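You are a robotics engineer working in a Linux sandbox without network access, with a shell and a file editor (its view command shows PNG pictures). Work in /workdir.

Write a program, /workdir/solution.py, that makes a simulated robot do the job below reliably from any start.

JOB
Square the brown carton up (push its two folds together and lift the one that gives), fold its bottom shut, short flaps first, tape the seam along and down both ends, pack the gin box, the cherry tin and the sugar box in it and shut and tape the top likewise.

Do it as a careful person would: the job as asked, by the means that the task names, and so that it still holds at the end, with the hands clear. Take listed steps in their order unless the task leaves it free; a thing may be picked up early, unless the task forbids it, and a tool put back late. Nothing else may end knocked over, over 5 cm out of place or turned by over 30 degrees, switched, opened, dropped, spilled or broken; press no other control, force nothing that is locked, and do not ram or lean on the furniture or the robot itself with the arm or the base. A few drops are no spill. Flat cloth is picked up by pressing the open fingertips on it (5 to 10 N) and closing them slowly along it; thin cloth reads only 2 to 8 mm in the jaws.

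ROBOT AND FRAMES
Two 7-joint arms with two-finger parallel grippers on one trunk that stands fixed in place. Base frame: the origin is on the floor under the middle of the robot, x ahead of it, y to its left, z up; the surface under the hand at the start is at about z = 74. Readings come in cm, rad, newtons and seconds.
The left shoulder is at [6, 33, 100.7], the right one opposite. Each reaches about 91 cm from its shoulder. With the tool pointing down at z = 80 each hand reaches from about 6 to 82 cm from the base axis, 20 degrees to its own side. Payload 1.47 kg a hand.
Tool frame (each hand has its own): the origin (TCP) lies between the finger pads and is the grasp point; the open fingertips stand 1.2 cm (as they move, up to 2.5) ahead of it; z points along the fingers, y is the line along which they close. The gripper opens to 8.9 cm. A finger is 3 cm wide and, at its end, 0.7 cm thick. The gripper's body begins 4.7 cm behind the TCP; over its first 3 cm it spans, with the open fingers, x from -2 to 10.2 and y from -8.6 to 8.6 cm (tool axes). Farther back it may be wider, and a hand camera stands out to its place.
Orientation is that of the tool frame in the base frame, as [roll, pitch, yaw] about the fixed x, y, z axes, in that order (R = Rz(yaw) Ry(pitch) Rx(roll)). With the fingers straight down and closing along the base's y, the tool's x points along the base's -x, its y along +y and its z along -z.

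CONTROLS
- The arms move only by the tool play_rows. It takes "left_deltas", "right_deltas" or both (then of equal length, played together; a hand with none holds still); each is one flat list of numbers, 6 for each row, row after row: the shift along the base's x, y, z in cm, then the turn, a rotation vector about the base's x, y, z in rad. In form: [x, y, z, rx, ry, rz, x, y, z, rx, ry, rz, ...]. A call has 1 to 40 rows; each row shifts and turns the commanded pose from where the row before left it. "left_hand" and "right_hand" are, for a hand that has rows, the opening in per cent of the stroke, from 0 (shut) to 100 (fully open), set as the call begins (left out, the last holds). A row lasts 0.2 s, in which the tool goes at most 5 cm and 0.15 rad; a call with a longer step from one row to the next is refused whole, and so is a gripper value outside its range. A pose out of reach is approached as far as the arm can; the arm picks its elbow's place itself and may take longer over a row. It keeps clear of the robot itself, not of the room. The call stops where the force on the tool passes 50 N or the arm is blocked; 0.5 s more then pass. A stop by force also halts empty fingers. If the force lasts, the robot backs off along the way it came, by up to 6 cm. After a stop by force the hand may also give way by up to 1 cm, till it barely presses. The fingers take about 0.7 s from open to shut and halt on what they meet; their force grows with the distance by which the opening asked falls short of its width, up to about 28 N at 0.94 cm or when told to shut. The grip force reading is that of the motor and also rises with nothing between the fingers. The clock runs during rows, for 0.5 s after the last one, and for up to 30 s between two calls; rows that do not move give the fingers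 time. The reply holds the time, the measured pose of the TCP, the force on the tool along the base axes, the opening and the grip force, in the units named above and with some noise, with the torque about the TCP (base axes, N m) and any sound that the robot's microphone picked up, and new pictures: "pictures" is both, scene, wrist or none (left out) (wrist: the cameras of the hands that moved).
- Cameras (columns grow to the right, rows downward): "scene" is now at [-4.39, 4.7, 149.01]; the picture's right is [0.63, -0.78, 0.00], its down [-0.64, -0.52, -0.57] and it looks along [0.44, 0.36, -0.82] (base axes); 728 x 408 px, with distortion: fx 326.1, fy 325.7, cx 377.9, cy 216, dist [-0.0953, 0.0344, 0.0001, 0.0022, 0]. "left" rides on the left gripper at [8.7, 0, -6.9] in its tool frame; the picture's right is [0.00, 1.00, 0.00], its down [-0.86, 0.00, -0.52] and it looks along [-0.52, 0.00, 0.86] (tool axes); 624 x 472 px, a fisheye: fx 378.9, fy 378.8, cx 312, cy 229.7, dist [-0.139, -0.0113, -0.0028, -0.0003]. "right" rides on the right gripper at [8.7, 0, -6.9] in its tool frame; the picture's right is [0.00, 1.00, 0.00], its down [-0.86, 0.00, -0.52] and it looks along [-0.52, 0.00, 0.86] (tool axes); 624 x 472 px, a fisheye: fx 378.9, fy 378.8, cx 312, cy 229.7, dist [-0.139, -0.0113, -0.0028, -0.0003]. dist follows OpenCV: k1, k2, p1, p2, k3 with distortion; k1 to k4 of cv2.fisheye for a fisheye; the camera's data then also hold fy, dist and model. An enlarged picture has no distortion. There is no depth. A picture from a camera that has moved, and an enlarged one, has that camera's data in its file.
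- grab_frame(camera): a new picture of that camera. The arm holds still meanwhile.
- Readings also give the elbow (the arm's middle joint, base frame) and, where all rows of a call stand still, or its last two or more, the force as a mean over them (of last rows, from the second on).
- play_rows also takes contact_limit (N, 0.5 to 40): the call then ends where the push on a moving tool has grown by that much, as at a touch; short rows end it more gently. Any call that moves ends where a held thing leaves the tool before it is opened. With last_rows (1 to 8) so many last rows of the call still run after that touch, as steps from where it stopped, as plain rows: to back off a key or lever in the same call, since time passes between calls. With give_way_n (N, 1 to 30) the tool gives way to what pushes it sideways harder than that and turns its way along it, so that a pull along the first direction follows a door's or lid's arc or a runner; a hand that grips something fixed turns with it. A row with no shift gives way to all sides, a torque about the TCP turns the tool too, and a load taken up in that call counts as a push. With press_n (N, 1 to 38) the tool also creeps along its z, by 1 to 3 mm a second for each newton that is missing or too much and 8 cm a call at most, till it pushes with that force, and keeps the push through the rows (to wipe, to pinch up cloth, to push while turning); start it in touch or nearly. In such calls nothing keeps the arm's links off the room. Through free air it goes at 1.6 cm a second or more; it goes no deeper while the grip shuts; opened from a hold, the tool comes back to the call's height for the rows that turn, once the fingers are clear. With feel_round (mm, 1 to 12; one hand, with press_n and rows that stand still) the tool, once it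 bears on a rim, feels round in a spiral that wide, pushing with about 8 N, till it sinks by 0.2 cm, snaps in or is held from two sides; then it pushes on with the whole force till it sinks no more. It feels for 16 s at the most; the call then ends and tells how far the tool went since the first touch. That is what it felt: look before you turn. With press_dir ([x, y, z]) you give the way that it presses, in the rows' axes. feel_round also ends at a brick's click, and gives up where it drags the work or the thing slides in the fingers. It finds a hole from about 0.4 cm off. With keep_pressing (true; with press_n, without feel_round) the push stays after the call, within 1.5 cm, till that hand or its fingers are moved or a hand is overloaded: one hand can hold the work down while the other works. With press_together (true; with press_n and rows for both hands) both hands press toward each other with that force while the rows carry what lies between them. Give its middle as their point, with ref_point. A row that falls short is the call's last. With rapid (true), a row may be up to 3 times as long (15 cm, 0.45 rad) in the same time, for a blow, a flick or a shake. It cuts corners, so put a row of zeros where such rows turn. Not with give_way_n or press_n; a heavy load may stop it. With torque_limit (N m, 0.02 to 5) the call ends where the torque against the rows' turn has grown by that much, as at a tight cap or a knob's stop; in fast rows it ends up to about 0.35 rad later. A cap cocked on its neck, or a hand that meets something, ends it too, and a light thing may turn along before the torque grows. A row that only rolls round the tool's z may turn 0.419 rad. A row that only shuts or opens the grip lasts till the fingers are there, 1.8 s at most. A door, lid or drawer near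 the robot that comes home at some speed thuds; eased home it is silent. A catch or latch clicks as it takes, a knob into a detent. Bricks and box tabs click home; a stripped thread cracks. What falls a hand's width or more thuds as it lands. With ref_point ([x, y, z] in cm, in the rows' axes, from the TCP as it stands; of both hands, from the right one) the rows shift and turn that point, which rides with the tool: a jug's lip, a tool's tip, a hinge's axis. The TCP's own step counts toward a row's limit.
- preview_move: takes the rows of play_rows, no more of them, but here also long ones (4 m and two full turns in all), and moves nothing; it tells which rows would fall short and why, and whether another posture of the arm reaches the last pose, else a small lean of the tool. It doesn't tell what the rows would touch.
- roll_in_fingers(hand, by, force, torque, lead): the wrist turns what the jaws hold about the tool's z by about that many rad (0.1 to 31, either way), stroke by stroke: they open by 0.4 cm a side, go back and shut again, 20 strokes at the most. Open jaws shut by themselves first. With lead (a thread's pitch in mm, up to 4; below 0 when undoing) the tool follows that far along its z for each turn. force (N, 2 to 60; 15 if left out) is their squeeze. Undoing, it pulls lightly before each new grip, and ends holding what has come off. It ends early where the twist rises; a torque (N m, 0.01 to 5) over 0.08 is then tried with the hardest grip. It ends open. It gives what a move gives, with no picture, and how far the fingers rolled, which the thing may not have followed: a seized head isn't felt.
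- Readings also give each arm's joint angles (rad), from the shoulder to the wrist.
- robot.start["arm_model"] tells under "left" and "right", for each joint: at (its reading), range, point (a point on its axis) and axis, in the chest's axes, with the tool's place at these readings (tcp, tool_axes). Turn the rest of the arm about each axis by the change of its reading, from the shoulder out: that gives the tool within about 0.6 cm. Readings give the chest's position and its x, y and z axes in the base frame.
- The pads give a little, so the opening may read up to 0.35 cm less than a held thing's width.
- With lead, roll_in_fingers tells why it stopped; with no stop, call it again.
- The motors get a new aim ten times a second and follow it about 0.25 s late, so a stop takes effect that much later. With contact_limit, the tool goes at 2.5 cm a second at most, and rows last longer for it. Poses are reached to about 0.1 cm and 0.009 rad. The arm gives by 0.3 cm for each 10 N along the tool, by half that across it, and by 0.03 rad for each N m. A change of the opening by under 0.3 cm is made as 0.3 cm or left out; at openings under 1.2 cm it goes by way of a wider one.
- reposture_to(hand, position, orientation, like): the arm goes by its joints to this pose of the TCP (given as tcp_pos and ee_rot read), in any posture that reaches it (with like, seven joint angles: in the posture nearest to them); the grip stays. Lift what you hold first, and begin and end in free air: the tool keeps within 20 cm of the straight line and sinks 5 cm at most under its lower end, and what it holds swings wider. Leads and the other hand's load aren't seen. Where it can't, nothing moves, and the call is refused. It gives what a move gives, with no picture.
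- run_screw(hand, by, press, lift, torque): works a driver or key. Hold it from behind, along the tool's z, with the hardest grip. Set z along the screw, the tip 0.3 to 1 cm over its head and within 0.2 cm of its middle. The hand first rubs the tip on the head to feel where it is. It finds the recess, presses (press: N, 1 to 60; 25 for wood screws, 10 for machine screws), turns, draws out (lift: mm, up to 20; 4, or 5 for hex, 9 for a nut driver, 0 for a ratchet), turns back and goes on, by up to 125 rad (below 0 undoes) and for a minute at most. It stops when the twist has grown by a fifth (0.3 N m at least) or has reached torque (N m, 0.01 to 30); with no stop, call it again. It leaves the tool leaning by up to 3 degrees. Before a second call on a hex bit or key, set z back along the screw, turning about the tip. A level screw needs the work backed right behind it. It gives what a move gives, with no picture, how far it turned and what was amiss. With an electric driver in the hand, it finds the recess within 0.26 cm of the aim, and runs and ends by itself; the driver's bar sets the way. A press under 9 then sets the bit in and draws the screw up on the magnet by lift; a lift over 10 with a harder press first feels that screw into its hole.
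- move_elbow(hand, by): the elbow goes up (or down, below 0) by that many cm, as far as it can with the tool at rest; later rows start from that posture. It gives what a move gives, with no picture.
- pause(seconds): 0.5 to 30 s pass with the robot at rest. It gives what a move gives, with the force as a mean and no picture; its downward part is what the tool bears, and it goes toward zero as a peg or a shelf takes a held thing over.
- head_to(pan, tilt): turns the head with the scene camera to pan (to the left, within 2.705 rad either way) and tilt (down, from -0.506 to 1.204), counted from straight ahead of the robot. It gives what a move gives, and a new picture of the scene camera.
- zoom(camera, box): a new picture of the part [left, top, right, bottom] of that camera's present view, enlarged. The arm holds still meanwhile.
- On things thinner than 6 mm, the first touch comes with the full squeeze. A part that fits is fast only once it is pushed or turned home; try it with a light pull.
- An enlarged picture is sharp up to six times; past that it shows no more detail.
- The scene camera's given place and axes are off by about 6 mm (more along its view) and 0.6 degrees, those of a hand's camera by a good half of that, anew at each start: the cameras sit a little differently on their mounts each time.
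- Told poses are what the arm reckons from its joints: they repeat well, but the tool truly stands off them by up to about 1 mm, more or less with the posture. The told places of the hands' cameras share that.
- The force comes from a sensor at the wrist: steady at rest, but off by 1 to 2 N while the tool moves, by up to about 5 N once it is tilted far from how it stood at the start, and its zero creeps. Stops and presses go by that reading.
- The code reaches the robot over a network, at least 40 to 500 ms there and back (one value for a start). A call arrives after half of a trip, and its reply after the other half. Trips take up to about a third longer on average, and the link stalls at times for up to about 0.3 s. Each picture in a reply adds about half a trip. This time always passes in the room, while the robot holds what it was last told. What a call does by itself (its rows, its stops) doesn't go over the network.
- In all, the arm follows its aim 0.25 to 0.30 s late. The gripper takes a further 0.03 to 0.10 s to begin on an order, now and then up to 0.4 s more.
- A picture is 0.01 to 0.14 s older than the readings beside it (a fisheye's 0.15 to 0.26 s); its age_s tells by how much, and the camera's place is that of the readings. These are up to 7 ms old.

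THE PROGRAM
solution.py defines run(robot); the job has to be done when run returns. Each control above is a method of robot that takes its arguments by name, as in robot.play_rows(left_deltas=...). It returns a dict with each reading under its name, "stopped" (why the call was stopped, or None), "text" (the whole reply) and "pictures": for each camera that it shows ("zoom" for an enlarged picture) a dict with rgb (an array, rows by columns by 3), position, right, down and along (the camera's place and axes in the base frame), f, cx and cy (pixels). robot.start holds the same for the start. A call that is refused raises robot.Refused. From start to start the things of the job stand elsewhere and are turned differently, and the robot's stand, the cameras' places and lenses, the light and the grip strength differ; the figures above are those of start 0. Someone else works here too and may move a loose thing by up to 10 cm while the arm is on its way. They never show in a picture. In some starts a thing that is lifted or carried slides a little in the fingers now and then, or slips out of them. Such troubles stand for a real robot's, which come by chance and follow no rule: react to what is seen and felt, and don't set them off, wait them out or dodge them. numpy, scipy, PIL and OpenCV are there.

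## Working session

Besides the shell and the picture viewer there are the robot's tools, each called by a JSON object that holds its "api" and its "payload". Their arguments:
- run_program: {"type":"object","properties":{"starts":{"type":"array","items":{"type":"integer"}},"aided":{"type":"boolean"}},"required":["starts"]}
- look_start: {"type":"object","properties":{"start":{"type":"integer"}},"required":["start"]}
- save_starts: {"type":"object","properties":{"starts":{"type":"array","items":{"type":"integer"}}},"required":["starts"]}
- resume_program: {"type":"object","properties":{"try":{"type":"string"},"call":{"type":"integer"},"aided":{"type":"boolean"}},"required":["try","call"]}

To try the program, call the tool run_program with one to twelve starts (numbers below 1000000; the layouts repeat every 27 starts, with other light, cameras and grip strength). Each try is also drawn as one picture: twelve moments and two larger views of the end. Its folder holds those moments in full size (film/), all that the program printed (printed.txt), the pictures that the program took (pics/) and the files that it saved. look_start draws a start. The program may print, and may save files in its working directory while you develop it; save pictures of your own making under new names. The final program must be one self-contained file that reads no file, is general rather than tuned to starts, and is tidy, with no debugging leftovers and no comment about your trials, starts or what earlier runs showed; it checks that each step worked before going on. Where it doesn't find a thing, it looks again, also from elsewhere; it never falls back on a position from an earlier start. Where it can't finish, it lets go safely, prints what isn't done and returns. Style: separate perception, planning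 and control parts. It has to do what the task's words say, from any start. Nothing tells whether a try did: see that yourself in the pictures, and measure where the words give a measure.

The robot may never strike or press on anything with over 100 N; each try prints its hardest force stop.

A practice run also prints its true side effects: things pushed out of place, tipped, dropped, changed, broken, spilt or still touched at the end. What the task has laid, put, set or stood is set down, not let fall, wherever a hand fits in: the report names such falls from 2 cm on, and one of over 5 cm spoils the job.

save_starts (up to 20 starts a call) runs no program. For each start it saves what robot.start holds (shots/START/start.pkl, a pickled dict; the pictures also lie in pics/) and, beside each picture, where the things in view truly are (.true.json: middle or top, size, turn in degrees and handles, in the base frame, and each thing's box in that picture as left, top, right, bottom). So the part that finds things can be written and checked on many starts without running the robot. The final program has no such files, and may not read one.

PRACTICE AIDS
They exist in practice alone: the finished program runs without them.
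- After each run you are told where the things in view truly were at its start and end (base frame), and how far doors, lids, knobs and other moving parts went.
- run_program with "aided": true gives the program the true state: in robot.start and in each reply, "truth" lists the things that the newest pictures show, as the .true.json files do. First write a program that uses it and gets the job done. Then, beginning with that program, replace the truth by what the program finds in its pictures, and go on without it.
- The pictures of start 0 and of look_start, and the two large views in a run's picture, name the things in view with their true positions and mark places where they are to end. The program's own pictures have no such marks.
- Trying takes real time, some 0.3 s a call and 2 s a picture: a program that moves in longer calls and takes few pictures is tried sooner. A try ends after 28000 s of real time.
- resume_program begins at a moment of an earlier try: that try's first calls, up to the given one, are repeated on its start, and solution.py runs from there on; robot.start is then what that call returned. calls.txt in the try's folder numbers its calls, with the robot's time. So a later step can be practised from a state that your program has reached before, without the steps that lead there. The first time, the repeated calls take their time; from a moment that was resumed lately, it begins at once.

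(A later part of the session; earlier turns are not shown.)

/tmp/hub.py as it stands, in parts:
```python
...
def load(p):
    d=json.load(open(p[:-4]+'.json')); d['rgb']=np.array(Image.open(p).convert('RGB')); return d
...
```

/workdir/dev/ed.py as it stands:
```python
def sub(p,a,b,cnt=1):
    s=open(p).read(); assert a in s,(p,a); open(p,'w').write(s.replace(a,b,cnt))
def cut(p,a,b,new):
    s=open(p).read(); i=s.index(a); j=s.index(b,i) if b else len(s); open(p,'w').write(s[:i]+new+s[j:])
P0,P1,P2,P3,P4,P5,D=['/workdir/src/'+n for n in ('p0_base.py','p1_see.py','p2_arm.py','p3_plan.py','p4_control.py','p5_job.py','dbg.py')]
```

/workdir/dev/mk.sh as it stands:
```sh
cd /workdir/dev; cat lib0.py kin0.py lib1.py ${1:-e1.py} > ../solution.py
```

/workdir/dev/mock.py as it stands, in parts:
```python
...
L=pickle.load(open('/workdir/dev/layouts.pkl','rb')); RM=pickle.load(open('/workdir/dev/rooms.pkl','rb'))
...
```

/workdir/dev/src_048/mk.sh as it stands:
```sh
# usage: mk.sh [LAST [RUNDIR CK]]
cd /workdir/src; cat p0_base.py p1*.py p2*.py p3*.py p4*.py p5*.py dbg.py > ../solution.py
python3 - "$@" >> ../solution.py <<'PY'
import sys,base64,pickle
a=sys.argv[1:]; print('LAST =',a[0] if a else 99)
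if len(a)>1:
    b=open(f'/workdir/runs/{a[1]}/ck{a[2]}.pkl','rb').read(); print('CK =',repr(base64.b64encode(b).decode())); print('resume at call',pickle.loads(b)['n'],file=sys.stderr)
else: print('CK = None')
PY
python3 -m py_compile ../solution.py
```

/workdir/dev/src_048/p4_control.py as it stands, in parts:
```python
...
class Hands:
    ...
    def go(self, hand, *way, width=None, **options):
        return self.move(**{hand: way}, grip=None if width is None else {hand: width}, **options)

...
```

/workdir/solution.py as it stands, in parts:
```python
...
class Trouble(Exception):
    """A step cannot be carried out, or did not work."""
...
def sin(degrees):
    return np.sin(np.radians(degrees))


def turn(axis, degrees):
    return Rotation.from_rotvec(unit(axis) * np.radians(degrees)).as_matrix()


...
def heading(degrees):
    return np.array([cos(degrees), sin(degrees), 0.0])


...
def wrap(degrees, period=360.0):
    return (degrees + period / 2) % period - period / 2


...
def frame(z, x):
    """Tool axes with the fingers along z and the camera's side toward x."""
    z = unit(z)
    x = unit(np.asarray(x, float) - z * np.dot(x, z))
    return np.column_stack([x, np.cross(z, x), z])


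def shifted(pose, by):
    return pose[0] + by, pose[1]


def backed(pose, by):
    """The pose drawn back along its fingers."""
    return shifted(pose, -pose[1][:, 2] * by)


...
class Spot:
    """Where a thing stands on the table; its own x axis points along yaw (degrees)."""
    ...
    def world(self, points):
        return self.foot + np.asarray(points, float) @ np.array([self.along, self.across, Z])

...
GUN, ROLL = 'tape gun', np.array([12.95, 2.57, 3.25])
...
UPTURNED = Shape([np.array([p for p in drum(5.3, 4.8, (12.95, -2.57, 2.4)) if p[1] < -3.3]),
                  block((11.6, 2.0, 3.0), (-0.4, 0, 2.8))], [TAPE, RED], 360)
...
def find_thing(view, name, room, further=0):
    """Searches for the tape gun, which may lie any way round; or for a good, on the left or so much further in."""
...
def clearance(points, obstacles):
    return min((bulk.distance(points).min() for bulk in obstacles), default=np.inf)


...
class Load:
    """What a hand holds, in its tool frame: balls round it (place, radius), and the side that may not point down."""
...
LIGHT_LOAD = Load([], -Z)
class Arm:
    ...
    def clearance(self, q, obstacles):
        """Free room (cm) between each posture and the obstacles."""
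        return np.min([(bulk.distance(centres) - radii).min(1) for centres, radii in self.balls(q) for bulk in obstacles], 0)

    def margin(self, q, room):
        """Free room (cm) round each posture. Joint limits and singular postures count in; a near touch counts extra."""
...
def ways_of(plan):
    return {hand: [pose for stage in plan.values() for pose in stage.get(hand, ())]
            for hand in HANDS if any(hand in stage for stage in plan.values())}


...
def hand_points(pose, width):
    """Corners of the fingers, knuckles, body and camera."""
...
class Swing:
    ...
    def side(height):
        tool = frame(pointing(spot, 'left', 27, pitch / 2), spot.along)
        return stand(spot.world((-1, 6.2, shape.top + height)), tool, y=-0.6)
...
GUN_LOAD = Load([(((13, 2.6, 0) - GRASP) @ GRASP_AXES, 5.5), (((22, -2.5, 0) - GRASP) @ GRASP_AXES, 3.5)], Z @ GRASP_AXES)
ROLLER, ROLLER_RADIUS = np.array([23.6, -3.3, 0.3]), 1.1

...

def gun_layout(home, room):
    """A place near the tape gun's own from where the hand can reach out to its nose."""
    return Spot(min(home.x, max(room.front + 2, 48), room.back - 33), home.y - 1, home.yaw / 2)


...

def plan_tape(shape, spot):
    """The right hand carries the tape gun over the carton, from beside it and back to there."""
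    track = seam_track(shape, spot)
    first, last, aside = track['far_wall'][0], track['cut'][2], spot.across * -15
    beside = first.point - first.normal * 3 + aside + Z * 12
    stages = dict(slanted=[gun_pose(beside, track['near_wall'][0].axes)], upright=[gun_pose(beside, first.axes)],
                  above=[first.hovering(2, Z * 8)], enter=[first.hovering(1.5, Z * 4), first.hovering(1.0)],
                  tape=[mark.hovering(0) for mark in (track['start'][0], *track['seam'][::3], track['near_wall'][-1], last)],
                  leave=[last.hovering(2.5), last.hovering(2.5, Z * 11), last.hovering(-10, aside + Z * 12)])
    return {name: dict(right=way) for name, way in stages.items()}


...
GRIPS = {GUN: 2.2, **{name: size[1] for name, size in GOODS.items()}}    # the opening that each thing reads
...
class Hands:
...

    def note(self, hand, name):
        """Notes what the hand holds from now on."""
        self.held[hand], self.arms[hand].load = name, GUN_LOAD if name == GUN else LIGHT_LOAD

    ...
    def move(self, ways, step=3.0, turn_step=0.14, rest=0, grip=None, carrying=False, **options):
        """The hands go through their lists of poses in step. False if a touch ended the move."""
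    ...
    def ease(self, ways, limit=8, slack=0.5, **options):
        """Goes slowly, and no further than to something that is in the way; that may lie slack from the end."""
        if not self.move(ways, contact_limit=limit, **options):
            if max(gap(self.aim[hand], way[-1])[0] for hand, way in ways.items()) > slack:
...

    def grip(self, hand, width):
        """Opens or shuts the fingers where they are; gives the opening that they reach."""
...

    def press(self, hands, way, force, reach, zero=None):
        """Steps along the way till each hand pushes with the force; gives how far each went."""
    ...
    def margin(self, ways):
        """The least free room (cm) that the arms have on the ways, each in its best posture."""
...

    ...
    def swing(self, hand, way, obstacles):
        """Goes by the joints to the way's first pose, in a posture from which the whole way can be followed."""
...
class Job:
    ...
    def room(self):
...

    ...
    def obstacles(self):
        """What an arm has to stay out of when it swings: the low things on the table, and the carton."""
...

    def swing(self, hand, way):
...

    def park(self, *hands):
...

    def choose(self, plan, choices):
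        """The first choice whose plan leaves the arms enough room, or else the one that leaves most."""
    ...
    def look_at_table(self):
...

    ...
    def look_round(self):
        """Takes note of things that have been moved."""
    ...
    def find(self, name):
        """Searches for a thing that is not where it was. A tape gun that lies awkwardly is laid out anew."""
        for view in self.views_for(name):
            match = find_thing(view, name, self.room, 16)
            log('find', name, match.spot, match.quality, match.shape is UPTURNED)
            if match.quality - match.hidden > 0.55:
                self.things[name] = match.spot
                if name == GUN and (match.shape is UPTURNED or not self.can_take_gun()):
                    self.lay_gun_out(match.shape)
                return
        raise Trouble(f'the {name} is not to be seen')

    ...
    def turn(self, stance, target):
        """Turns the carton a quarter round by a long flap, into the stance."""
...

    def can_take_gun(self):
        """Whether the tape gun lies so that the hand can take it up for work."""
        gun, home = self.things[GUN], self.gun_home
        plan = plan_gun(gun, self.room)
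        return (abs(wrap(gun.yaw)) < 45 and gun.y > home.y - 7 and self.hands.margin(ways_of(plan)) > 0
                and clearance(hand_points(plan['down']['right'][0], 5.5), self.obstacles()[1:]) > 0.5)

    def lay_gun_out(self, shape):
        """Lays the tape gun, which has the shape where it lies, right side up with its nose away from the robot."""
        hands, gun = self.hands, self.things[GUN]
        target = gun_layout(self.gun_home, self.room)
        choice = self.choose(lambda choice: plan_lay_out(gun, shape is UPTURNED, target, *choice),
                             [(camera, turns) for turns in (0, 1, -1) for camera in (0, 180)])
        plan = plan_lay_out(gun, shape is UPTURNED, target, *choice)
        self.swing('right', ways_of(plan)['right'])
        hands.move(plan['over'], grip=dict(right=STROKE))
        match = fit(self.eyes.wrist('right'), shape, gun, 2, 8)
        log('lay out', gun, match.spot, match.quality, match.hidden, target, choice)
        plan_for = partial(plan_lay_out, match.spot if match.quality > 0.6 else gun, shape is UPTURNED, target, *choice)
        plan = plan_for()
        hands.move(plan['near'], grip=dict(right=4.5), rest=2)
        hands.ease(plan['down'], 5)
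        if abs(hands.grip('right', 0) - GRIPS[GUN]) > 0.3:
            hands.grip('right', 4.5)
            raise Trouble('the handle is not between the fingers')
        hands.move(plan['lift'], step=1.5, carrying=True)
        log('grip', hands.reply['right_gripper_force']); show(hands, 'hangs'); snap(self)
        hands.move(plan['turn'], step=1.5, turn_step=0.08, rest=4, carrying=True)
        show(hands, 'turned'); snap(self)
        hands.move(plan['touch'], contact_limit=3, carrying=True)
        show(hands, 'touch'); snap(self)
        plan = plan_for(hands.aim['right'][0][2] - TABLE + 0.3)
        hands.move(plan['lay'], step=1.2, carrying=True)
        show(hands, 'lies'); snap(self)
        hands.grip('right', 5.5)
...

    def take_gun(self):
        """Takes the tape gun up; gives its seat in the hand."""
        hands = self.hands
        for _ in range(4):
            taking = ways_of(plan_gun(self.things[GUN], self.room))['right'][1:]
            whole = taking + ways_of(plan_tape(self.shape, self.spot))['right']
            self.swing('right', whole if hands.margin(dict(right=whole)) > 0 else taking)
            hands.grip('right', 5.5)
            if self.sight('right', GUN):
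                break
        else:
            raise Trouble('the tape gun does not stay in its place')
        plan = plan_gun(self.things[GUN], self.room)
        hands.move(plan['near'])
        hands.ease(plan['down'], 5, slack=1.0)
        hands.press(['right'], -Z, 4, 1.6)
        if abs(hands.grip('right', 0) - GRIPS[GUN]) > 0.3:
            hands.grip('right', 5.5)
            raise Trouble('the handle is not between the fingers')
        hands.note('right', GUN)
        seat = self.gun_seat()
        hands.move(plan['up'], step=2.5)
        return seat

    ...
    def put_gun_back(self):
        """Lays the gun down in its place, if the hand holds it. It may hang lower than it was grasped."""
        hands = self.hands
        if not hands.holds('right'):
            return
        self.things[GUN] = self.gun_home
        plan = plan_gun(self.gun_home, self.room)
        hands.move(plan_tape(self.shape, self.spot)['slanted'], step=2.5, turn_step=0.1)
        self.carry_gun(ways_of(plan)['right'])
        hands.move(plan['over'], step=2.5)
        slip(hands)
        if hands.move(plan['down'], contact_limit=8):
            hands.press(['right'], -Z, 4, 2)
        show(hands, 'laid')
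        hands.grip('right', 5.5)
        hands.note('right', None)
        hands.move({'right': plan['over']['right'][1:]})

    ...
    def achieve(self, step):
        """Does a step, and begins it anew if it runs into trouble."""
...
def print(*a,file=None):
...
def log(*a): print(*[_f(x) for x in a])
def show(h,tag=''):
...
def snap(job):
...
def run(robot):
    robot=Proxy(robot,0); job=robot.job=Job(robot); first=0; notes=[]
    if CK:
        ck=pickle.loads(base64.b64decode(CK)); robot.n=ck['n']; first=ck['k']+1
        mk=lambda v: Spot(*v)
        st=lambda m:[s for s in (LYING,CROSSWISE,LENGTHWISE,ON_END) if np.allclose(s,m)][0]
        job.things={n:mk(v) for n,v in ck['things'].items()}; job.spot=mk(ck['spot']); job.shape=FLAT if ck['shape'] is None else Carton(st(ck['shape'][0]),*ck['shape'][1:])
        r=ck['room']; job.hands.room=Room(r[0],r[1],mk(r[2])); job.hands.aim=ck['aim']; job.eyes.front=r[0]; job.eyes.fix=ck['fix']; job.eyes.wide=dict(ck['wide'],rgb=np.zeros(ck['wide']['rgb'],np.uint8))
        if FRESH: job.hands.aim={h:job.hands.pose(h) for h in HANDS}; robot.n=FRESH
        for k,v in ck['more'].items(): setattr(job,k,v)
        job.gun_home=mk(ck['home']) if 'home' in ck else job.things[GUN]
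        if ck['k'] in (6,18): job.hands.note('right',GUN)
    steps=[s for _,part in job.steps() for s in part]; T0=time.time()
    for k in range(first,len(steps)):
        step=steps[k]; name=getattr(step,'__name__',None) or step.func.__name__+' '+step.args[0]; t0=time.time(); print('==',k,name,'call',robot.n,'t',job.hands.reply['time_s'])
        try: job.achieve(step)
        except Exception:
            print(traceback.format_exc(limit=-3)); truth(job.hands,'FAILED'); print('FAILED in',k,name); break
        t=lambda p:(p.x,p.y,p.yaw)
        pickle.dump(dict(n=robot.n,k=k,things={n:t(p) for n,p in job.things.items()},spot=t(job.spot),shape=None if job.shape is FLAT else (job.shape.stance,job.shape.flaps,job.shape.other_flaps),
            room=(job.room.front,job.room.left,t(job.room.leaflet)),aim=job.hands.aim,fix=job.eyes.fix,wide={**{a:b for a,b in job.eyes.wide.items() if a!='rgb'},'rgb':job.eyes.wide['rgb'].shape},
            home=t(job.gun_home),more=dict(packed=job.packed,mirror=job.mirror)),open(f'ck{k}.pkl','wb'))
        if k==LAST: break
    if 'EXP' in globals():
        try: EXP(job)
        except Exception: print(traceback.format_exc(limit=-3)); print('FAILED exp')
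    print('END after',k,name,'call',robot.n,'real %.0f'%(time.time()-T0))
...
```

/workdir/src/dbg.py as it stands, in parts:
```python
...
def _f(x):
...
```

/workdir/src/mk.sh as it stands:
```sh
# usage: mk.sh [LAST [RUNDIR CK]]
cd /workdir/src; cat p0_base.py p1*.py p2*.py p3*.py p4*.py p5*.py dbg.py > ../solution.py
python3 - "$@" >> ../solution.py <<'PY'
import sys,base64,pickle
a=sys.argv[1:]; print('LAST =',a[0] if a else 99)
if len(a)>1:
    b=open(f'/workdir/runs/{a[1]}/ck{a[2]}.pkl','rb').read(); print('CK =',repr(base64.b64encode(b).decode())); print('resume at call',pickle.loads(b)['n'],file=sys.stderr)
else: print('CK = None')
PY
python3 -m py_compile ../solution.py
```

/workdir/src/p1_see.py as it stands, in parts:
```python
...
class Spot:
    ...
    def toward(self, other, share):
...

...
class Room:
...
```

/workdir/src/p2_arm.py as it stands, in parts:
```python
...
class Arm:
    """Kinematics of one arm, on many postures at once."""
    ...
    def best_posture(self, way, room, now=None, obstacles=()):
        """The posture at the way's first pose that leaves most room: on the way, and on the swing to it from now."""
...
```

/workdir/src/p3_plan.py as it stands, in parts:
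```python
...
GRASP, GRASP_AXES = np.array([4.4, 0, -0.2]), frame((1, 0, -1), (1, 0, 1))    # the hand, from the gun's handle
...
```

```bash
cd /workdir; cat > /tmp/e1.py <<'EOF'
exec(open('/workdir/dev/ed.py').read())
cut(P3,"def gun_layout(","def plan_tape(",'''def gun_layout(home, room, yaw=0):
    """A place near the tape gun's own that leaves the hand room behind it."""
    return Spot(min(home.x + 4, 58, room.back - 29), home.y + 1 - 12 * sin(yaw), yaw)


def plan_shift(gun, pitch, camera=0):
    """The right hand, pitched toward the tape gun's nose, takes it up close behind its head, or lays it down."""
    tool = turn(gun.across, -pitch) @ frame(-Z, heading(gun.yaw + camera))
    pose = gun.world((np.interp(pitch, (0, 25), (3, 4)), 0, 3.1)), tool
    stages = dict(over=[shifted(pose, Z * 17), backed(pose, 10)], near=[backed(pose, 6)], down=[pose],
                  up=[shifted(pose, Z * 17)])
    return {name: dict(right=way) for name, way in stages.items()}


def plan_flip(target):
    """The right hand, now under the tape gun, sets its nose on the table and draws back, so that it lies down."""
    def stage(*places):
        return dict(right=[(target.world((along, 0, height)), frame(target.along, -Z)) for along, height in places])
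    return dict(over=stage((12, 27)), down=stage((12, 14)), back=stage((8, 13), (-5, 12.5)), up=stage((-5, 24)))


''')
sub(P3,"ROLLER, ROLLER_RADIUS =","LOOSE_GUN_LOAD = Load([((0, 0, 0), 0)], -Z)\nROLLER, ROLLER_RADIUS =")
sub(P3,"LOOSE_GUN_LOAD = Load([((0, 0, 0), 0)], -Z)\n","")
sub(P3,"def plan_flip(",'''def shifted_load(gun, pose):
    """The tape gun, whichever side is up, in the hand that has taken it at the pose."""
    return Load([((gun.world((along, 0, 3)) - pose[0]) @ pose[1], radius) for along, radius in ((13, 7), (21, 5))], -Z)


def plan_flip(''')
sub(P4,'''    def note(self, hand, name):
        """Notes what the hand holds from now on."""
        self.held[hand], self.arms[hand].load = name, GUN_LOAD if name == GUN else LIGHT_LOAD''','''    def note(self, hand, name, load=LIGHT_LOAD):
        """Notes what the hand holds from now on."""
        self.held[hand], self.arms[hand].load = name, load''')
sub(P5,"hands.note('right', GUN)","hands.note('right', GUN, GUN_LOAD)")
sub(D,"job.hands.note('right',GUN)","job.hands.note('right',GUN,GUN_LOAD)")
sub(P5,'''                if name == GUN and (match.shape is UPTURNED or not self.can_take_gun()):
                    self.lay_gun_out(match.shape)
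''','''                if name == GUN and not self.can_take_gun():
                    self.shift_gun()
                if match.shape is UPTURNED:
                    self.flip_gun()
''')
cut(P5,"    def lay_gun_out(","    def take_gun(",'''    def lift_gun(self, pitch, camera=0):
        """Takes the tape gun up, however it lies, only to lay it down anew."""
        hands, gun = self.hands, self.things[GUN]
        plan = plan_shift(gun, pitch, camera)
        self.swing('right', ways_of(plan)['right'])
        hands.move(plan['over'], grip=dict(right=5.5))
        hands.move(plan['near'], rest=2)
        hands.ease(plan['down'], 5, slack=1.0)
        self.grip_gun(shifted_load(gun, hands.aim['right']))
        hands.move(plan['up'], step=2, carrying=True)
        show(hands, 'lifted'); snap(self)

    def shift_gun(self):
        """Lays the tape gun near its own place, with its nose away from the robot."""
        hands, gun, target = self.hands, self.things[GUN], gun_layout(self.gun_home, self.room)
        holds = [(pitch, camera) for pitch, camera in ((0, 0), (0, 180), (25, 0), (45, 0))]
        clear = [hold for hold in holds if self.clear_of_carton(plan_shift(gun, *hold))]
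        hold = self.choose(lambda hold: plan_shift(gun, *hold), clear or holds)
        log('shift', gun, target, hold)
        plan = plan_shift(target, *hold)
        self.lift_gun(*hold)
        try:
            self.swing('right', plan['up']['right'] + plan['down']['right'])
            show(hands, 'swung'); snap(self)
            hands.move({'right': [shifted(plan['down']['right'][0], Z * 8)]}, step=2)
        finally:
            self.set_gun_down(plan['down'])
        hands.move({'right': plan['over']['right'][::-1]})
        self.things[GUN] = target

    def flip_gun(self):
        """Turns the tape gun over onto its right side."""
        hands = self.hands
        target = self.choose(plan_flip, [gun_layout(self.gun_home, self.room, yaw) for yaw in (0, -12, -25)])
        log('flip', self.things[GUN], target)
        plan = plan_flip(target)
        self.lift_gun(45)
        self.swing('right', ways_of(plan)['right'])
        show(hands, 'swung'); snap(self)
        hands.move(plan['down'], contact_limit=3)
        show(hands, 'touch'); snap(self)
        hands.note('right', None)
        hands.grip('right', 4.5)
        show(hands, 'open'); snap(self)
        hands.move(plan['back'], step=1)
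        show(hands, 'back'); snap(self)
        hands.move(plan['up'])
        self.things[GUN] = target

    def grip_gun(self, load):
        if abs(self.hands.grip('right', 0) - GRIPS[GUN]) > 0.3:
            self.hands.grip('right', 5.5)
            raise Trouble('the handle is not between the fingers')
        self.hands.note('right', GUN, load)

    def set_gun_down(self, down):
        """Lowers the tape gun till the table bears it, and lets go. It may hang lower than it was grasped."""
        hands = self.hands
        if hands.move(down, contact_limit=8):
            hands.press(['right'], -Z, 4, 2)
        show(hands, 'laid')
        hands.grip('right', 5.5)
        hands.note('right', None)

''')
sub(P5,'''        if abs(hands.grip('right', 0) - GRIPS[GUN]) > 0.3:
            hands.grip('right', 5.5)
            raise Trouble('the handle is not between the fingers')
        hands.note('right', GUN, GUN_LOAD)
''','''        self.grip_gun(GUN_LOAD)
''')
sub(P5,'''        if hands.move(plan['down'], contact_limit=8):
            hands.press(['right'], -Z, 4, 2)
        show(hands, 'laid')
        hands.grip('right', 5.5)
        hands.note('right', None)
        hands.move({''','''        self.set_gun_down(plan['down'])
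        hands.move({''')
sub(P5,'''        return (abs(wrap(gun.yaw)) < 45 and gun.y > home.y - 7 and self.hands.margin(ways_of(plan)) > 0
                and clearance(hand_points(plan['down']['right'][0], 5.5), self.obstacles()[1:]) > 0.5)
''','''        return (abs(wrap(gun.yaw)) < 45 and gun.y > home.y - 7 and self.clear_of_carton(plan)
                and self.hands.margin(ways_of(plan)) > 0)
''')
sub(P5,"    def can_take_gun(",'''    def clear_of_carton(self, plan):
        return clearance(hand_points(plan['down']['right'][0], 5.5), self.obstacles()[1:]) > 0.5

    def can_take_gun(''')
sub(P5,'''        try:
            self.swing('right', plan['up']['right'] + plan['down']['right'])
            show(hands, 'swung'); snap(self)
            hands.move({'right': [shifted(plan['down']['right'][0], Z * 8)]}, step=2)
        finally:
            self.set_gun_down(plan['down'])
''','''        self.swing('right', plan['up']['right'] + plan['down']['right'])
        show(hands, 'swung'); snap(self)
        self.set_gun_down(plan['down'])
''')
sub(P5,"holds = [(pitch, camera) for pitch, camera in ((0, 0), (0, 180), (25, 0), (45, 0))]","holds = [(0, 0), (0, 180), (25, 0), (45, 0)]    # the hand's pitch, and where its camera is")
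EOF
python3 /tmp/e1.py; cat > dev/exp_flip.py <<'EOF'
def EXP(job):
    global gun_layout
    job.park()
    print('== flip'); job.flip_gun(); snap(job)
    job.park(); job.look_round()
    keep=gun_layout
    m=find_thing(job.look_at_table(),GUN,job.room,16); log('found',m.spot,m.quality,m.shape is UPTURNED); job.things[GUN]=m.spot
    gun_layout=lambda home,room,yaw=0: Spot(room.front+5,home.y+3,62) if room.front>30 else Spot(room.front+31,home.y+3,-165)
    job.shift_gun(); gun_layout=keep; snap(job); job.things[GUN]=job.gun_home
    print('== rescue'); job.achieve(job.return_gun); snap(job)
EOF
sh src/mk.sh 0; cat dev/exp_flip.py >> solution.py; python3 -m py_compile solution.py
```

```text
(no output)
```

```bash
cd /workdir; sh src/mk.sh 4; cat dev/exp_flip.py >> solution.py; python3 -m py_compile solution.py
```

```text
(no output)
```

{"api": "run_program", "payload": {"starts": [4,18], "aided": true}}

```text
start 4: the program ran to its end; ended at 194 s after 107 calls; force stops 0; side effects: kit taper is still touched; picture: runs/063_start4/film.png
truly, at the start (base frame, cm): brown carton middle [60.7, 13.1, 74.2], turned -116.0 degrees; gin box middle [64.6, 34.8, 75.7], turned 17.0 degrees; brown carton inside top [56.7, 15.1, 82.3], turned -116.0 degrees; cherry tin middle [65.5, 46.1, 76.0], turned 95.0 degrees; sugar box middle [44.1, 42.2, 75.7], turned 45.0 degrees; brown carton back bottom flap middle [45.5, 2.7, 75.1], turned to 0.0 degrees (shut 90.0, open 0.0); brown carton right bottom flap middle [44.1, -1.1, 74.5], turned to -0.0 degrees (shut 90.0, open 0.0); brown carton back wall middle [53.7, -1.3, 75.1], turned to 178.0 degrees (shut 90.0, open 0.0); brown carton back top flap middle [61.9, -5.2, 75.1], turned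 to 0.0 degrees (shut 90.0, open 0.0); brown carton front bottom flap middle [52.5, 17.1, 74.2], turned to 0.0 degrees (shut 90.0, open 0.0); brown carton left bottom flap middle [54.6, 20.6, 74.8], turned to 0.0 degrees (shut 90.0, open 0.0); brown carton left wall middle [62.4, 16.7, 74.8], turned to 2.0 degrees (shut 90.0, open 0.0); brown carton front top flap middle [68.9, 9.2, 74.2], turned to 0.0 degrees (shut 90.0, open 0.0); red tape gun middle [62.7, -20.4, 76.9], turned 10.0 degrees; brown carton left top flap middle [70.3, 12.9, 74.8], turned to 0.0 degrees (shut 90.0, open 0.0)
truly, at the end (base frame, cm): brown carton middle [50.2, -2.2, 87.1], turned 1.0 degrees; gin box middle [64.6, 34.8, 75.7], turned 17.0 degrees; brown carton inside top [50.0, 6.0, 91.6], turned 1.0 degrees; cherry tin middle [65.5, 46.1, 76.0], turned 95.0 degrees; sugar box middle [44.1, 42.2, 75.7], turned 45.0 degrees; red tape gun middle [62.8, -20.6, 93.8], turned 10.0 degrees; brown carton front bottom flap middle [50.2, -2.2, 96.3], turned to -0.0 degrees (shut 90.0, open 0.0); brown carton front top flap middle [50.2, -2.2, 78.0], turned to 0.6 degrees (shut 90.0, open 0.0); brown carton right bottom flap middle [58.5, 6.3, 92.0], turned to 87.1 degrees (shut 90.0, open 0.0); brown carton right wall middle [62.5, 6.2, 87.1], turned to 87.6 degrees (shut 90.0, open 0.0); bar caddy middle [67.4, -46.5, 76.9], turned -90.0 degrees; brown carton left bottom flap middle [42.2, 5.7, 91.7], turned to 91.6 degrees (shut 90.0, open 0.0); brown carton right top flap middle [62.5, 6.2, 78.4], turned to -0.0 degrees (shut 90.0, open 0.0); brown carton left wall middle [38.2, 5.8, 87.1], turned to 87.6 degrees (shut 90.0, open 0.0); brown carton back bottom flap middle [50.5, 14.2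, 96.3], turned to 0.0 degrees (shut 90.0, open 0.0); brown carton left top flap middle [38.2, 5.8, 78.4], turned to 0.0 degrees (shut 90.0, open 0.0)
truly, parts that move: brown carton back bottom flap turns from 90 (shut) to 0 (open) degrees: 0 at the start, 0 to 0 on the way, 0 at the end; brown carton right bottom flap turns from 90 (shut) to 0 (open) degrees: -0 at the start, -0 to 147.7 on the way, 87.1 at the end; brown carton back wall turns from 90 (shut) to 0 (open) degrees: 178 at the start, 45 to 178 on the way, 92.4 at the end; brown carton back top flap turns from 90 (shut) to 0 (open) degrees: 0 at the start, 0 to 1 on the way, 0.9 at the end; brown carton front bottom flap turns from 90 (shut) to 0 (open) degrees: 0 at the start, 0 to 0.2 on the way, -0 at the end; brown carton left bottom flap turns from 90 (shut) to 0 (open) degrees: 0 at the start, 0 to 155 on the way, 91.6 at the end; brown carton left wall turns from 90 (shut) to 0 (open) degrees: 2 at the start, 2 to 135 on the way, 87.6 at the end; brown carton front top flap turns from 90 (shut) to 0 (open) degrees: 0 at the start, 0 to 0.6 on the way, 0.6 at the end
solution.py:1451: UserWarning: Gimbal lock detected. Setting third angle to zero since it is not possible to uniquely determine all angles.
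  self.hands.swing(hand, way, self.obstacles())
The posture was refused right [ 0.2  -0.02  0.01  2.57  0.12 -0.19 -0.09] [-1.46 -0.58  1.67  2.33 -2.84  0.73  0.36]
FAILED exp
END after 4 turn_for_taping call 107 real 292

start 18: the program ran to its end; ended at 220 s after 122 calls; force stops 0; side effects: none; picture: runs/063_start18/film.png
truly, at the start (base frame, cm): brown carton middle [37.8, 24.4, 74.2], turned -92.0 degrees; gin box middle [58.6, 54.4, 75.7], turned 1.0 degrees; brown carton inside top [33.4, 24.6, 82.3], turned -92.0 degrees; cherry tin middle [39.1, 51.5, 76.0], turned -19.0 degrees; sugar box middle [28.7, 46.4, 75.7], turned 6.0 degrees; brown carton left bottom flap middle [29.3, 28.8, 74.8], turned to 0.0 degrees (shut 90.0, open 0.0); brown carton left wall middle [38.0, 28.4, 74.8], turned to 2.0 degrees (shut 90.0, open 0.0); brown carton left top flap middle [46.7, 28.0, 74.8], turned to 0.0 degrees (shut 90.0, open 0.0); brown carton front bottom flap middle [28.7, 24.8, 74.2], turned to 0.0 degrees (shut 90.0, open 0.0); brown carton back wall middle [37.2, 8.4, 75.1], turned to 178.0 degrees (shut 90.0, open 0.0); brown carton back top flap middle [46.3, 8.0, 75.1], turned to 0.0 degrees (shut 90.0, open 0.0); brown carton back bottom flap middle [28.0, 8.8, 75.1], turned to 0.0 degrees (shut 90.0, open 0.0); brown carton front top flap middle [46.9, 24.0, 74.2], turned to 0.0 degrees (shut 90.0, open 0.0); red tape gun middle [47.4, -10.4, 76.9], turned -19.0 degrees; leaflet middle [75.3, 16.8, 87.3], turned -89.0 degrees
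truly, at the end (base frame, cm): brown carton middle [45.3, 2.8, 87.1], turned -2.0 degrees; gin box middle [58.6, 54.4, 75.7], turned 1.0 degrees; brown carton inside top [45.6, 10.9, 91.6], turned -2.0 degrees; cherry tin middle [39.1, 51.5, 76.0], turned -19.0 degrees; sugar box middle [28.7, 46.4, 75.7], turned 6.0 degrees; red tape gun middle [53.0, -6.4, 82.7], turned -32.0 degrees; brown carton front top flap middle [45.3, 2.8, 78.0], turned to 0.4 degrees (shut 90.0, open 0.0); brown carton right top flap middle [58.1, 10.5, 78.4], turned to 0.0 degrees (shut 90.0, open 0.0); brown carton right wall middle [58.1, 10.5, 87.1], turned to 87.6 degrees (shut 90.0, open 0.0); brown carton front bottom flap middle [45.3, 2.8, 96.3], turned to -0.1 degrees (shut 90.0, open 0.0); brown carton right bottom flap middle [54.1, 10.8, 91.8], turned to 90.0 degrees (shut 90.0, open 0.0); bar caddy middle [47.4, -36.5, 76.9], turned -90.0 degrees; leaflet middle [75.3, 16.8, 87.3], turned -89.0 degrees; brown carton back bottom flap middle [46.6, 19.1, 96.3], turned to -0.5 degrees (shut 90.0, open 0.0); brown carton left bottom flap middle [37.8, 11.0, 91.9], turned to 89.5 degrees (shut 90.0, open 0.0); brown carton back top flap middle [46.5, 19.1, 78.0], turned to 0.4 degrees (shut 90.0, open 0.0)
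truly, parts that move: brown carton left bottom flap turns from 90 (shut) to 0 (open) degrees: 0 at the start, 0 to 151.8 on the way, 89.5 at the end; brown carton left wall turns from 90 (shut) to 0 (open) degrees: 2 at the start, 2 to 135 on the way, 87.6 at the end; brown carton left top flap turns from 90 (shut) to 0 (open) degrees: 0 at the start, 0 to 0 on the way, 0 at the end; brown carton front bottom flap turns from 90 (shut) to 0 (open) degrees: 0 at the start, -0.5 to 0.2 on the way, -0.1 at the end; brown carton back wall turns from 90 (shut) to 0 (open) degrees: 178 at the start, 45 to 178 on the way, 92.4 at the end; brown carton back top flap turns from 90 (shut) to 0 (open) degrees: 0 at the start, 0 to 0.4 on the way, 0.4 at the end; brown carton back bottom flap turns from 90 (shut) to 0 (open) degrees: 0 at the start, -0.6 to 0 on the way, -0.5 at the end; brown carton front top flap turns from 90 (shut) to 0 (open) degrees: 0 at the start, 0 to 0.4 on the way, 0.4 at the end
solution.py:1451: UserWarning: Gimbal lock detected. Setting third angle to zero since it is not possible to uniquely determine all angles.
  self.hands.swing(hand, way, self.obstacles())
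The posture was refused right [ 0.77 -0.28  0.06  2.57 -1.06  0.8   1.9 ] [ 0.77 -0.13  0.09  2.63 -2.17  1.16 -0.51]
TRUE MOVE 119 red tape gun [52.6 -7.9 82.7] [55.4 -6.7 82.7] -5.0 90
TRUE MOVE 121 red tape gun [55.4 -6.7 82.7] [54.6 -7.6 82.8] -25.0 90
TRUE MOVE 122 red tape gun [54.6 -7.6 82.8] [53.  -6.5 82.7] -32.0 90
FAILED exp
END after 4 turn_for_taping call 122 real 349
```

```bash
cd /workdir; for s in 4 18; do sed -n '/== flip/,$p' runs/063_start$s/log.txt | grep -v '^ *File\|^    \|TRUE MOVE' | sed -E 's/\| l \[2[23][^|]*\|/|/' | cut -c1-330; done; tail -8 runs/063_start18/calls.txt | cut -c1-300
```

```text
== flip
choose [1.5 1.5 1.5]
flip (54.2 -23.7 10.4) (52.6 -22.7 0.0)
lifted t 193.3 | r [58.12, -23.24, 94.06] F[0.0, 0.3, -4.3] w2.2
  gun ([62.8, -20.6, 93.8], 10.0, 2, [[53.9, -24.0, 94.1]])
swing right 0.64 [-1.46 -0.58  1.67  2.33 -2.84  0.73  0.36] 1
The posture was refused right [ 0.2  -0.02  0.01  2.57  0.12 -0.19 -0.09] [-1.46 -0.58  1.67  2.33 -2.84  0.73  0.36]
Traceback (most recent call last):
Refused: it found no way there; nothing moved

During handling of the above exception, another exception occurred:

Traceback (most recent call last):
<run_path>.Trouble: a move was refused: it found no way there; nothing moved

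During handling of the above exception, another exception occurred:

Traceback (most recent call last):
Refused: it found no way there; nothing moved

During handling of the above exception, another exception occurred:

Traceback (most recent call last):
<run_path>.Trouble: a move was refused: it found no way there; nothing moved

FAILED exp
END after 4 turn_for_taping call 107 real 292
== flip
choose [1.5 1.5 1.5]
flip (38.1 -9.1 -18.6) (37.0 -8.1 0.0)
lifted t 184.9 | r [41.78, -10.5, 94.16] F[0.2, 0.4, -4.0] w2.18
  gun ([47.4, -10.5, 93.8], -18.0, 1, [[37.9, -9.3, 93.9]])
swing right -0.93 [ 0.77 -0.13  0.09  2.63 -2.17  1.16 -0.51] 1
The posture was refused right [ 0.77 -0.28  0.06  2.57 -1.06  0.8   1.9 ] [ 0.77 -0.13  0.09  2.63 -2.17  1.16 -0.51]
swung t 192.2 | r [48.99, -8.15, 100.96] F[0.4, 0.8, -4.0] w2.18
  gun ([53.0, -10.0, 97.3], 0.0, 136, [[46.2, -8.2, 103.8]])
STOP stopped in row 5 (right hand): the force on the tool changed by as much as was asked; the commanded pose now lies on the row's line, as far along as the tool got
at t 198.0 | r [49.05, -8.09, 89.5] F[0.3, 1.0, -3.5] w2.18
touch t 198.0 | r [49.05, -8.09, 89.5] F[0.3, 1.0, -3.5] w2.18
  gun ([53.1, -9.9, 85.9], 0.0, 137, [[46.3, -8.2, 92.3]])
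open t 200.2 | r [48.99, -8.02, 89.5] F[0.5, 1.4, 0.4] w4.48
  gun ([52.6, -7.8, 82.7], -3.0, 90, [[47.7, -7.6, 90.8]])
back t 204.7 | r [31.88, -8.09, 86.46] F[0.5, 1.1, 0.1] w4.48
  gun ([52.6, -7.9, 82.7], -2.0, 90, [[47.7, -7.7, 90.8]])
  gun ([52.6, -7.9, 82.7], -2.0, 90, [[47.7, -7.7, 90.8]])
found (56.9 -10.0 -35.4) 0.34 True
choose [3.8]
shift (56.9 -10.0 -35.4) (49.8 -6.1 -165.0) (0, 0)
STOP stopped in row 2 (right hand): the force on the tool changed by as much as was asked; the commanded pose now lies on the row's line, as far along as the tool got
at t 219.6 | r [59.39, -11.81, 80.62] F[1.5, -0.8, 1.8] w5.77
Traceback (most recent call last):
<run_path>.Trouble: something is in the way of a hand

FAILED exp
END after 4 turn_for_taping call 122 real 349
114 206.4 s grab_frame
115 209.0 s reposture_to
116 209.1 s zoom
117 209.6 s zoom
118 214.1 s reposture_to
119 215.5 s play_rows
120 217.5 s play_rows
121 219.6 s play_rows
```

View /workdir/runs/063_start18/film.png

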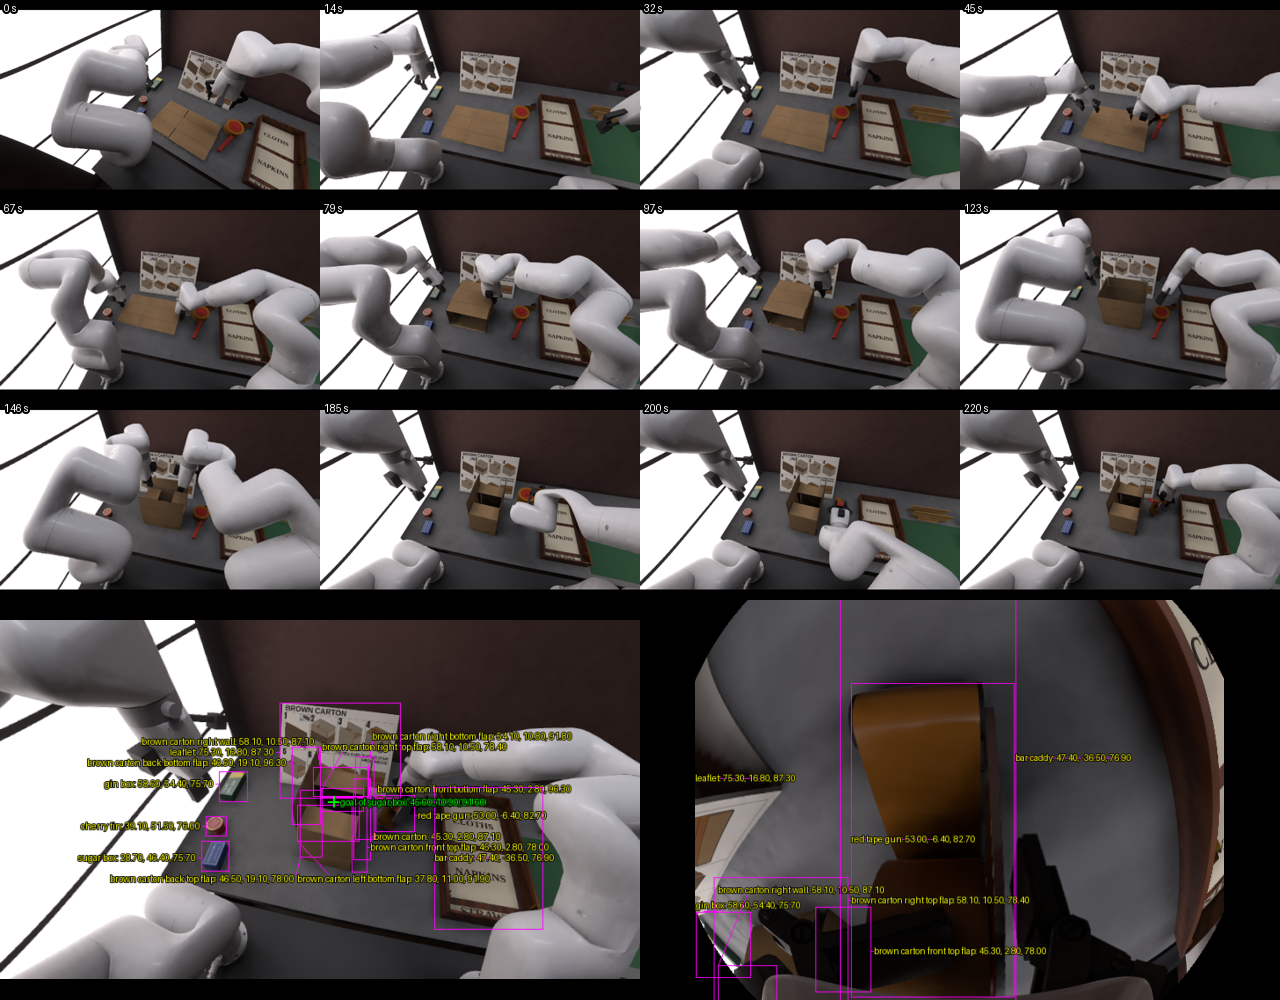

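```bash
cd /workdir; cat > /tmp/e1.py <<'EOF'
exec(open('/workdir/dev/ed.py').read())
cut(P3,"def gun_layout(","def plan_shift(",'''def gun_layout(home, room, aside=1, yaw=0):
    """A place near the tape gun's own that leaves the hand room behind it."""
    return Spot(min(home.x + 4, 58, room.back - 29), home.y + aside - 12 * sin(yaw), yaw)


''')
cut(P3,"def plan_flip(","def plan_tape(",'''def plan_flip(gun, target, roll=-152):
    """The right hand takes the tape gun up by its wrong side and rolls it over, nose down.
    It sets the nose on the table and draws back from under the handle, so that the gun lies down at the target."""
    def pose(along, height, share=1.0):
        spot = gun.toward(target, min(1.0, 2 * share))
        axes = turn(Z, spot.yaw) @ turn(Y, 42 * share) @ turn(X, roll * share)
        return spot.world((along, 0, height)), axes @ GRASP_AXES
    stages = dict(roll=[pose(4 + 7 * share, 29, share) for share in np.linspace(0, 1, 7)], stand=[pose(11, 20)],
                  touch=[pose(11, 14)], back=[pose(8, 13), pose(-6, 12.5)], leave=[pose(-6, 24)])
    return {**plan_shift(gun, 45), **{name: dict(right=way) for name, way in stages.items()}}


''')
cut(P5,"    def lift_gun(","    def grip_gun(",'''    def lift_gun(self, plan):
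        """Takes the tape gun up, however it lies, only to lay it down anew."""
        hands = self.hands
        self.swing('right', ways_of(plan)['right'])
        hands.move(plan['over'], grip=dict(right=5.5))
        hands.move(plan['near'], rest=2)
        hands.ease(plan['down'], 5, slack=1.0)
        self.grip_gun(shifted_load(self.things[GUN], hands.aim['right']))
        hands.move(plan['up'], step=2, carrying=True)
        show(hands, 'lifted'); snap(self)

    def shift_gun(self):
        """Lays the tape gun near its own place, with its nose away from the robot."""
        hands, gun, target = self.hands, self.things[GUN], gun_layout(self.gun_home, self.room)
        holds = [(0, 0), (0, 180), (25, 0), (45, 0)]    # the hand's pitch, and where its camera is
        clear = [hold for hold in holds if self.clear_of_carton(plan_shift(gun, *hold))]
        hold = self.choose(lambda hold: plan_shift(gun, *hold), clear or holds)
        log('shift', gun, target, hold)
        self.lift_gun(plan_shift(gun, *hold))
        plan = plan_shift(target, *hold)
        self.swing('right', plan['up']['right'] + plan['down']['right'])
        show(hands, 'swung'); snap(self)
        self.set_gun_down(plan['down'])
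        hands.move({'right': plan['over']['right'][::-1]})
        self.things[GUN] = target

    def flip_gun(self):
        """Turns the tape gun over onto its right side. The fingers open only so far that they still guide it."""
        hands, gun = self.hands, self.things[GUN]
        targets = [gun_layout(self.gun_home, self.room, -1.5, yaw) for yaw in (8, 0, 16, -10)]
        target = self.choose(partial(plan_flip, gun), targets)
        log('flip', gun, target)
        plan = plan_flip(gun, target)
        self.lift_gun(plan)
        hands.move(plan['roll'], step=2, turn_step=0.1, carrying=True)
        hands.move(plan['stand'], step=2, rest=2, carrying=True)
        show(hands, 'swung'); snap(self)
        hands.move(plan['touch'], contact_limit=3)
        show(hands, 'touch'); snap(self)
        hands.note('right', None)
        hands.grip('right', GRIPS[GUN] + 0.5)
        show(hands, 'open'); snap(self)
        hands.move(plan['back'], step=1)
        show(hands, 'back'); snap(self)
        hands.move(plan['leave'])
        self.things[GUN] = target

''')
EOF
python3 /tmp/e1.py; sh src/mk.sh; cat > /tmp/tl2.py <<'EOF'
import sys,pickle; a=sys.argv[1:]; sys.argv=['x']
exec(open('/workdir/dev/mock.py').read())
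for n in (0,4,7,8,18,21,25):
    st=pickle.load(open(f'/workdir/shots/{n}/start.pkl','rb')); arm=Arm(st,'right'); room=Room(RM[n][0],RM[n][1],Spot(*RM[n][2])); home=Spot(**L[n][1][GUN])
    g=gun_layout(home,room)
    print(n,S._f(home),*[[round(float(arm.best_posture(ways_of(plan_flip(g,gun_layout(home,room,-1.5,yaw),roll))['right'],room)[0])) for yaw in (8,0,16,-10)] for roll in (-152,-140,152)])
EOF
python3 /tmp/tl2.py
```

```text
0 (44.7 -14.0 -10.9) [2, 2, 2, 2] [3, 3, 3, 3] [2, -24, 2, -25]
4 (53.4 -23.6 10.4) [1, 1, 1, 1] [3, 3, 3, 3] [1, 1, 2, -24]
7 (57.5 -28.0 -1.5) [2, 2, 0, 2] [2, 2, 2, 2] [2, 2, 2, -4]
8 (59.1 -24.5 -9.1) [2, 2, 2, 2] [2, 2, 2, 2] [2, 2, 2, -6]
18 (38.2 -9.7 -19.0) [2, 2, 1, 2] [3, 3, 3, 3] [-33, -30, -26, -26]
21 (43.8 -22.0 15.1) [-23, 1, -23, 2] [-23, 3, -21, 3] [-23, -26, -23, -36]
25 (62.0 -24.1 -4.3) [2, 2, 2, 2] [2, 2, 2, 2] [2, 2, 2, -6]
```

```bash
cd /workdir; cat > dev/exp_flip.py <<'EOF'
def EXP(job):
    global gun_layout, plan_flip
    job.park()
    keep=plan_flip; plan_flip=partial(keep,roll=152)
    print('== flip'); job.flip_gun(); snap(job); plan_flip=keep
    job.park(); job.look_round()
    keep=gun_layout
    m=find_thing(job.look_at_table(),GUN,job.room,16); log('found',m.spot,m.quality,m.shape is UPTURNED); job.things[GUN]=m.spot
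    gun_layout=lambda home,room,yaw=0: Spot(room.front+3,home.y+1,35) if room.front>40 else Spot(room.front+29,home.y+2,-172)
    job.shift_gun(); gun_layout=keep; snap(job); job.things[GUN]=job.gun_home
    print('== rescue'); job.achieve(job.return_gun); snap(job)
EOF
sh src/mk.sh 5; cat dev/exp_flip.py >> solution.py; python3 -m py_compile solution.py
```

```text
(no output)
```

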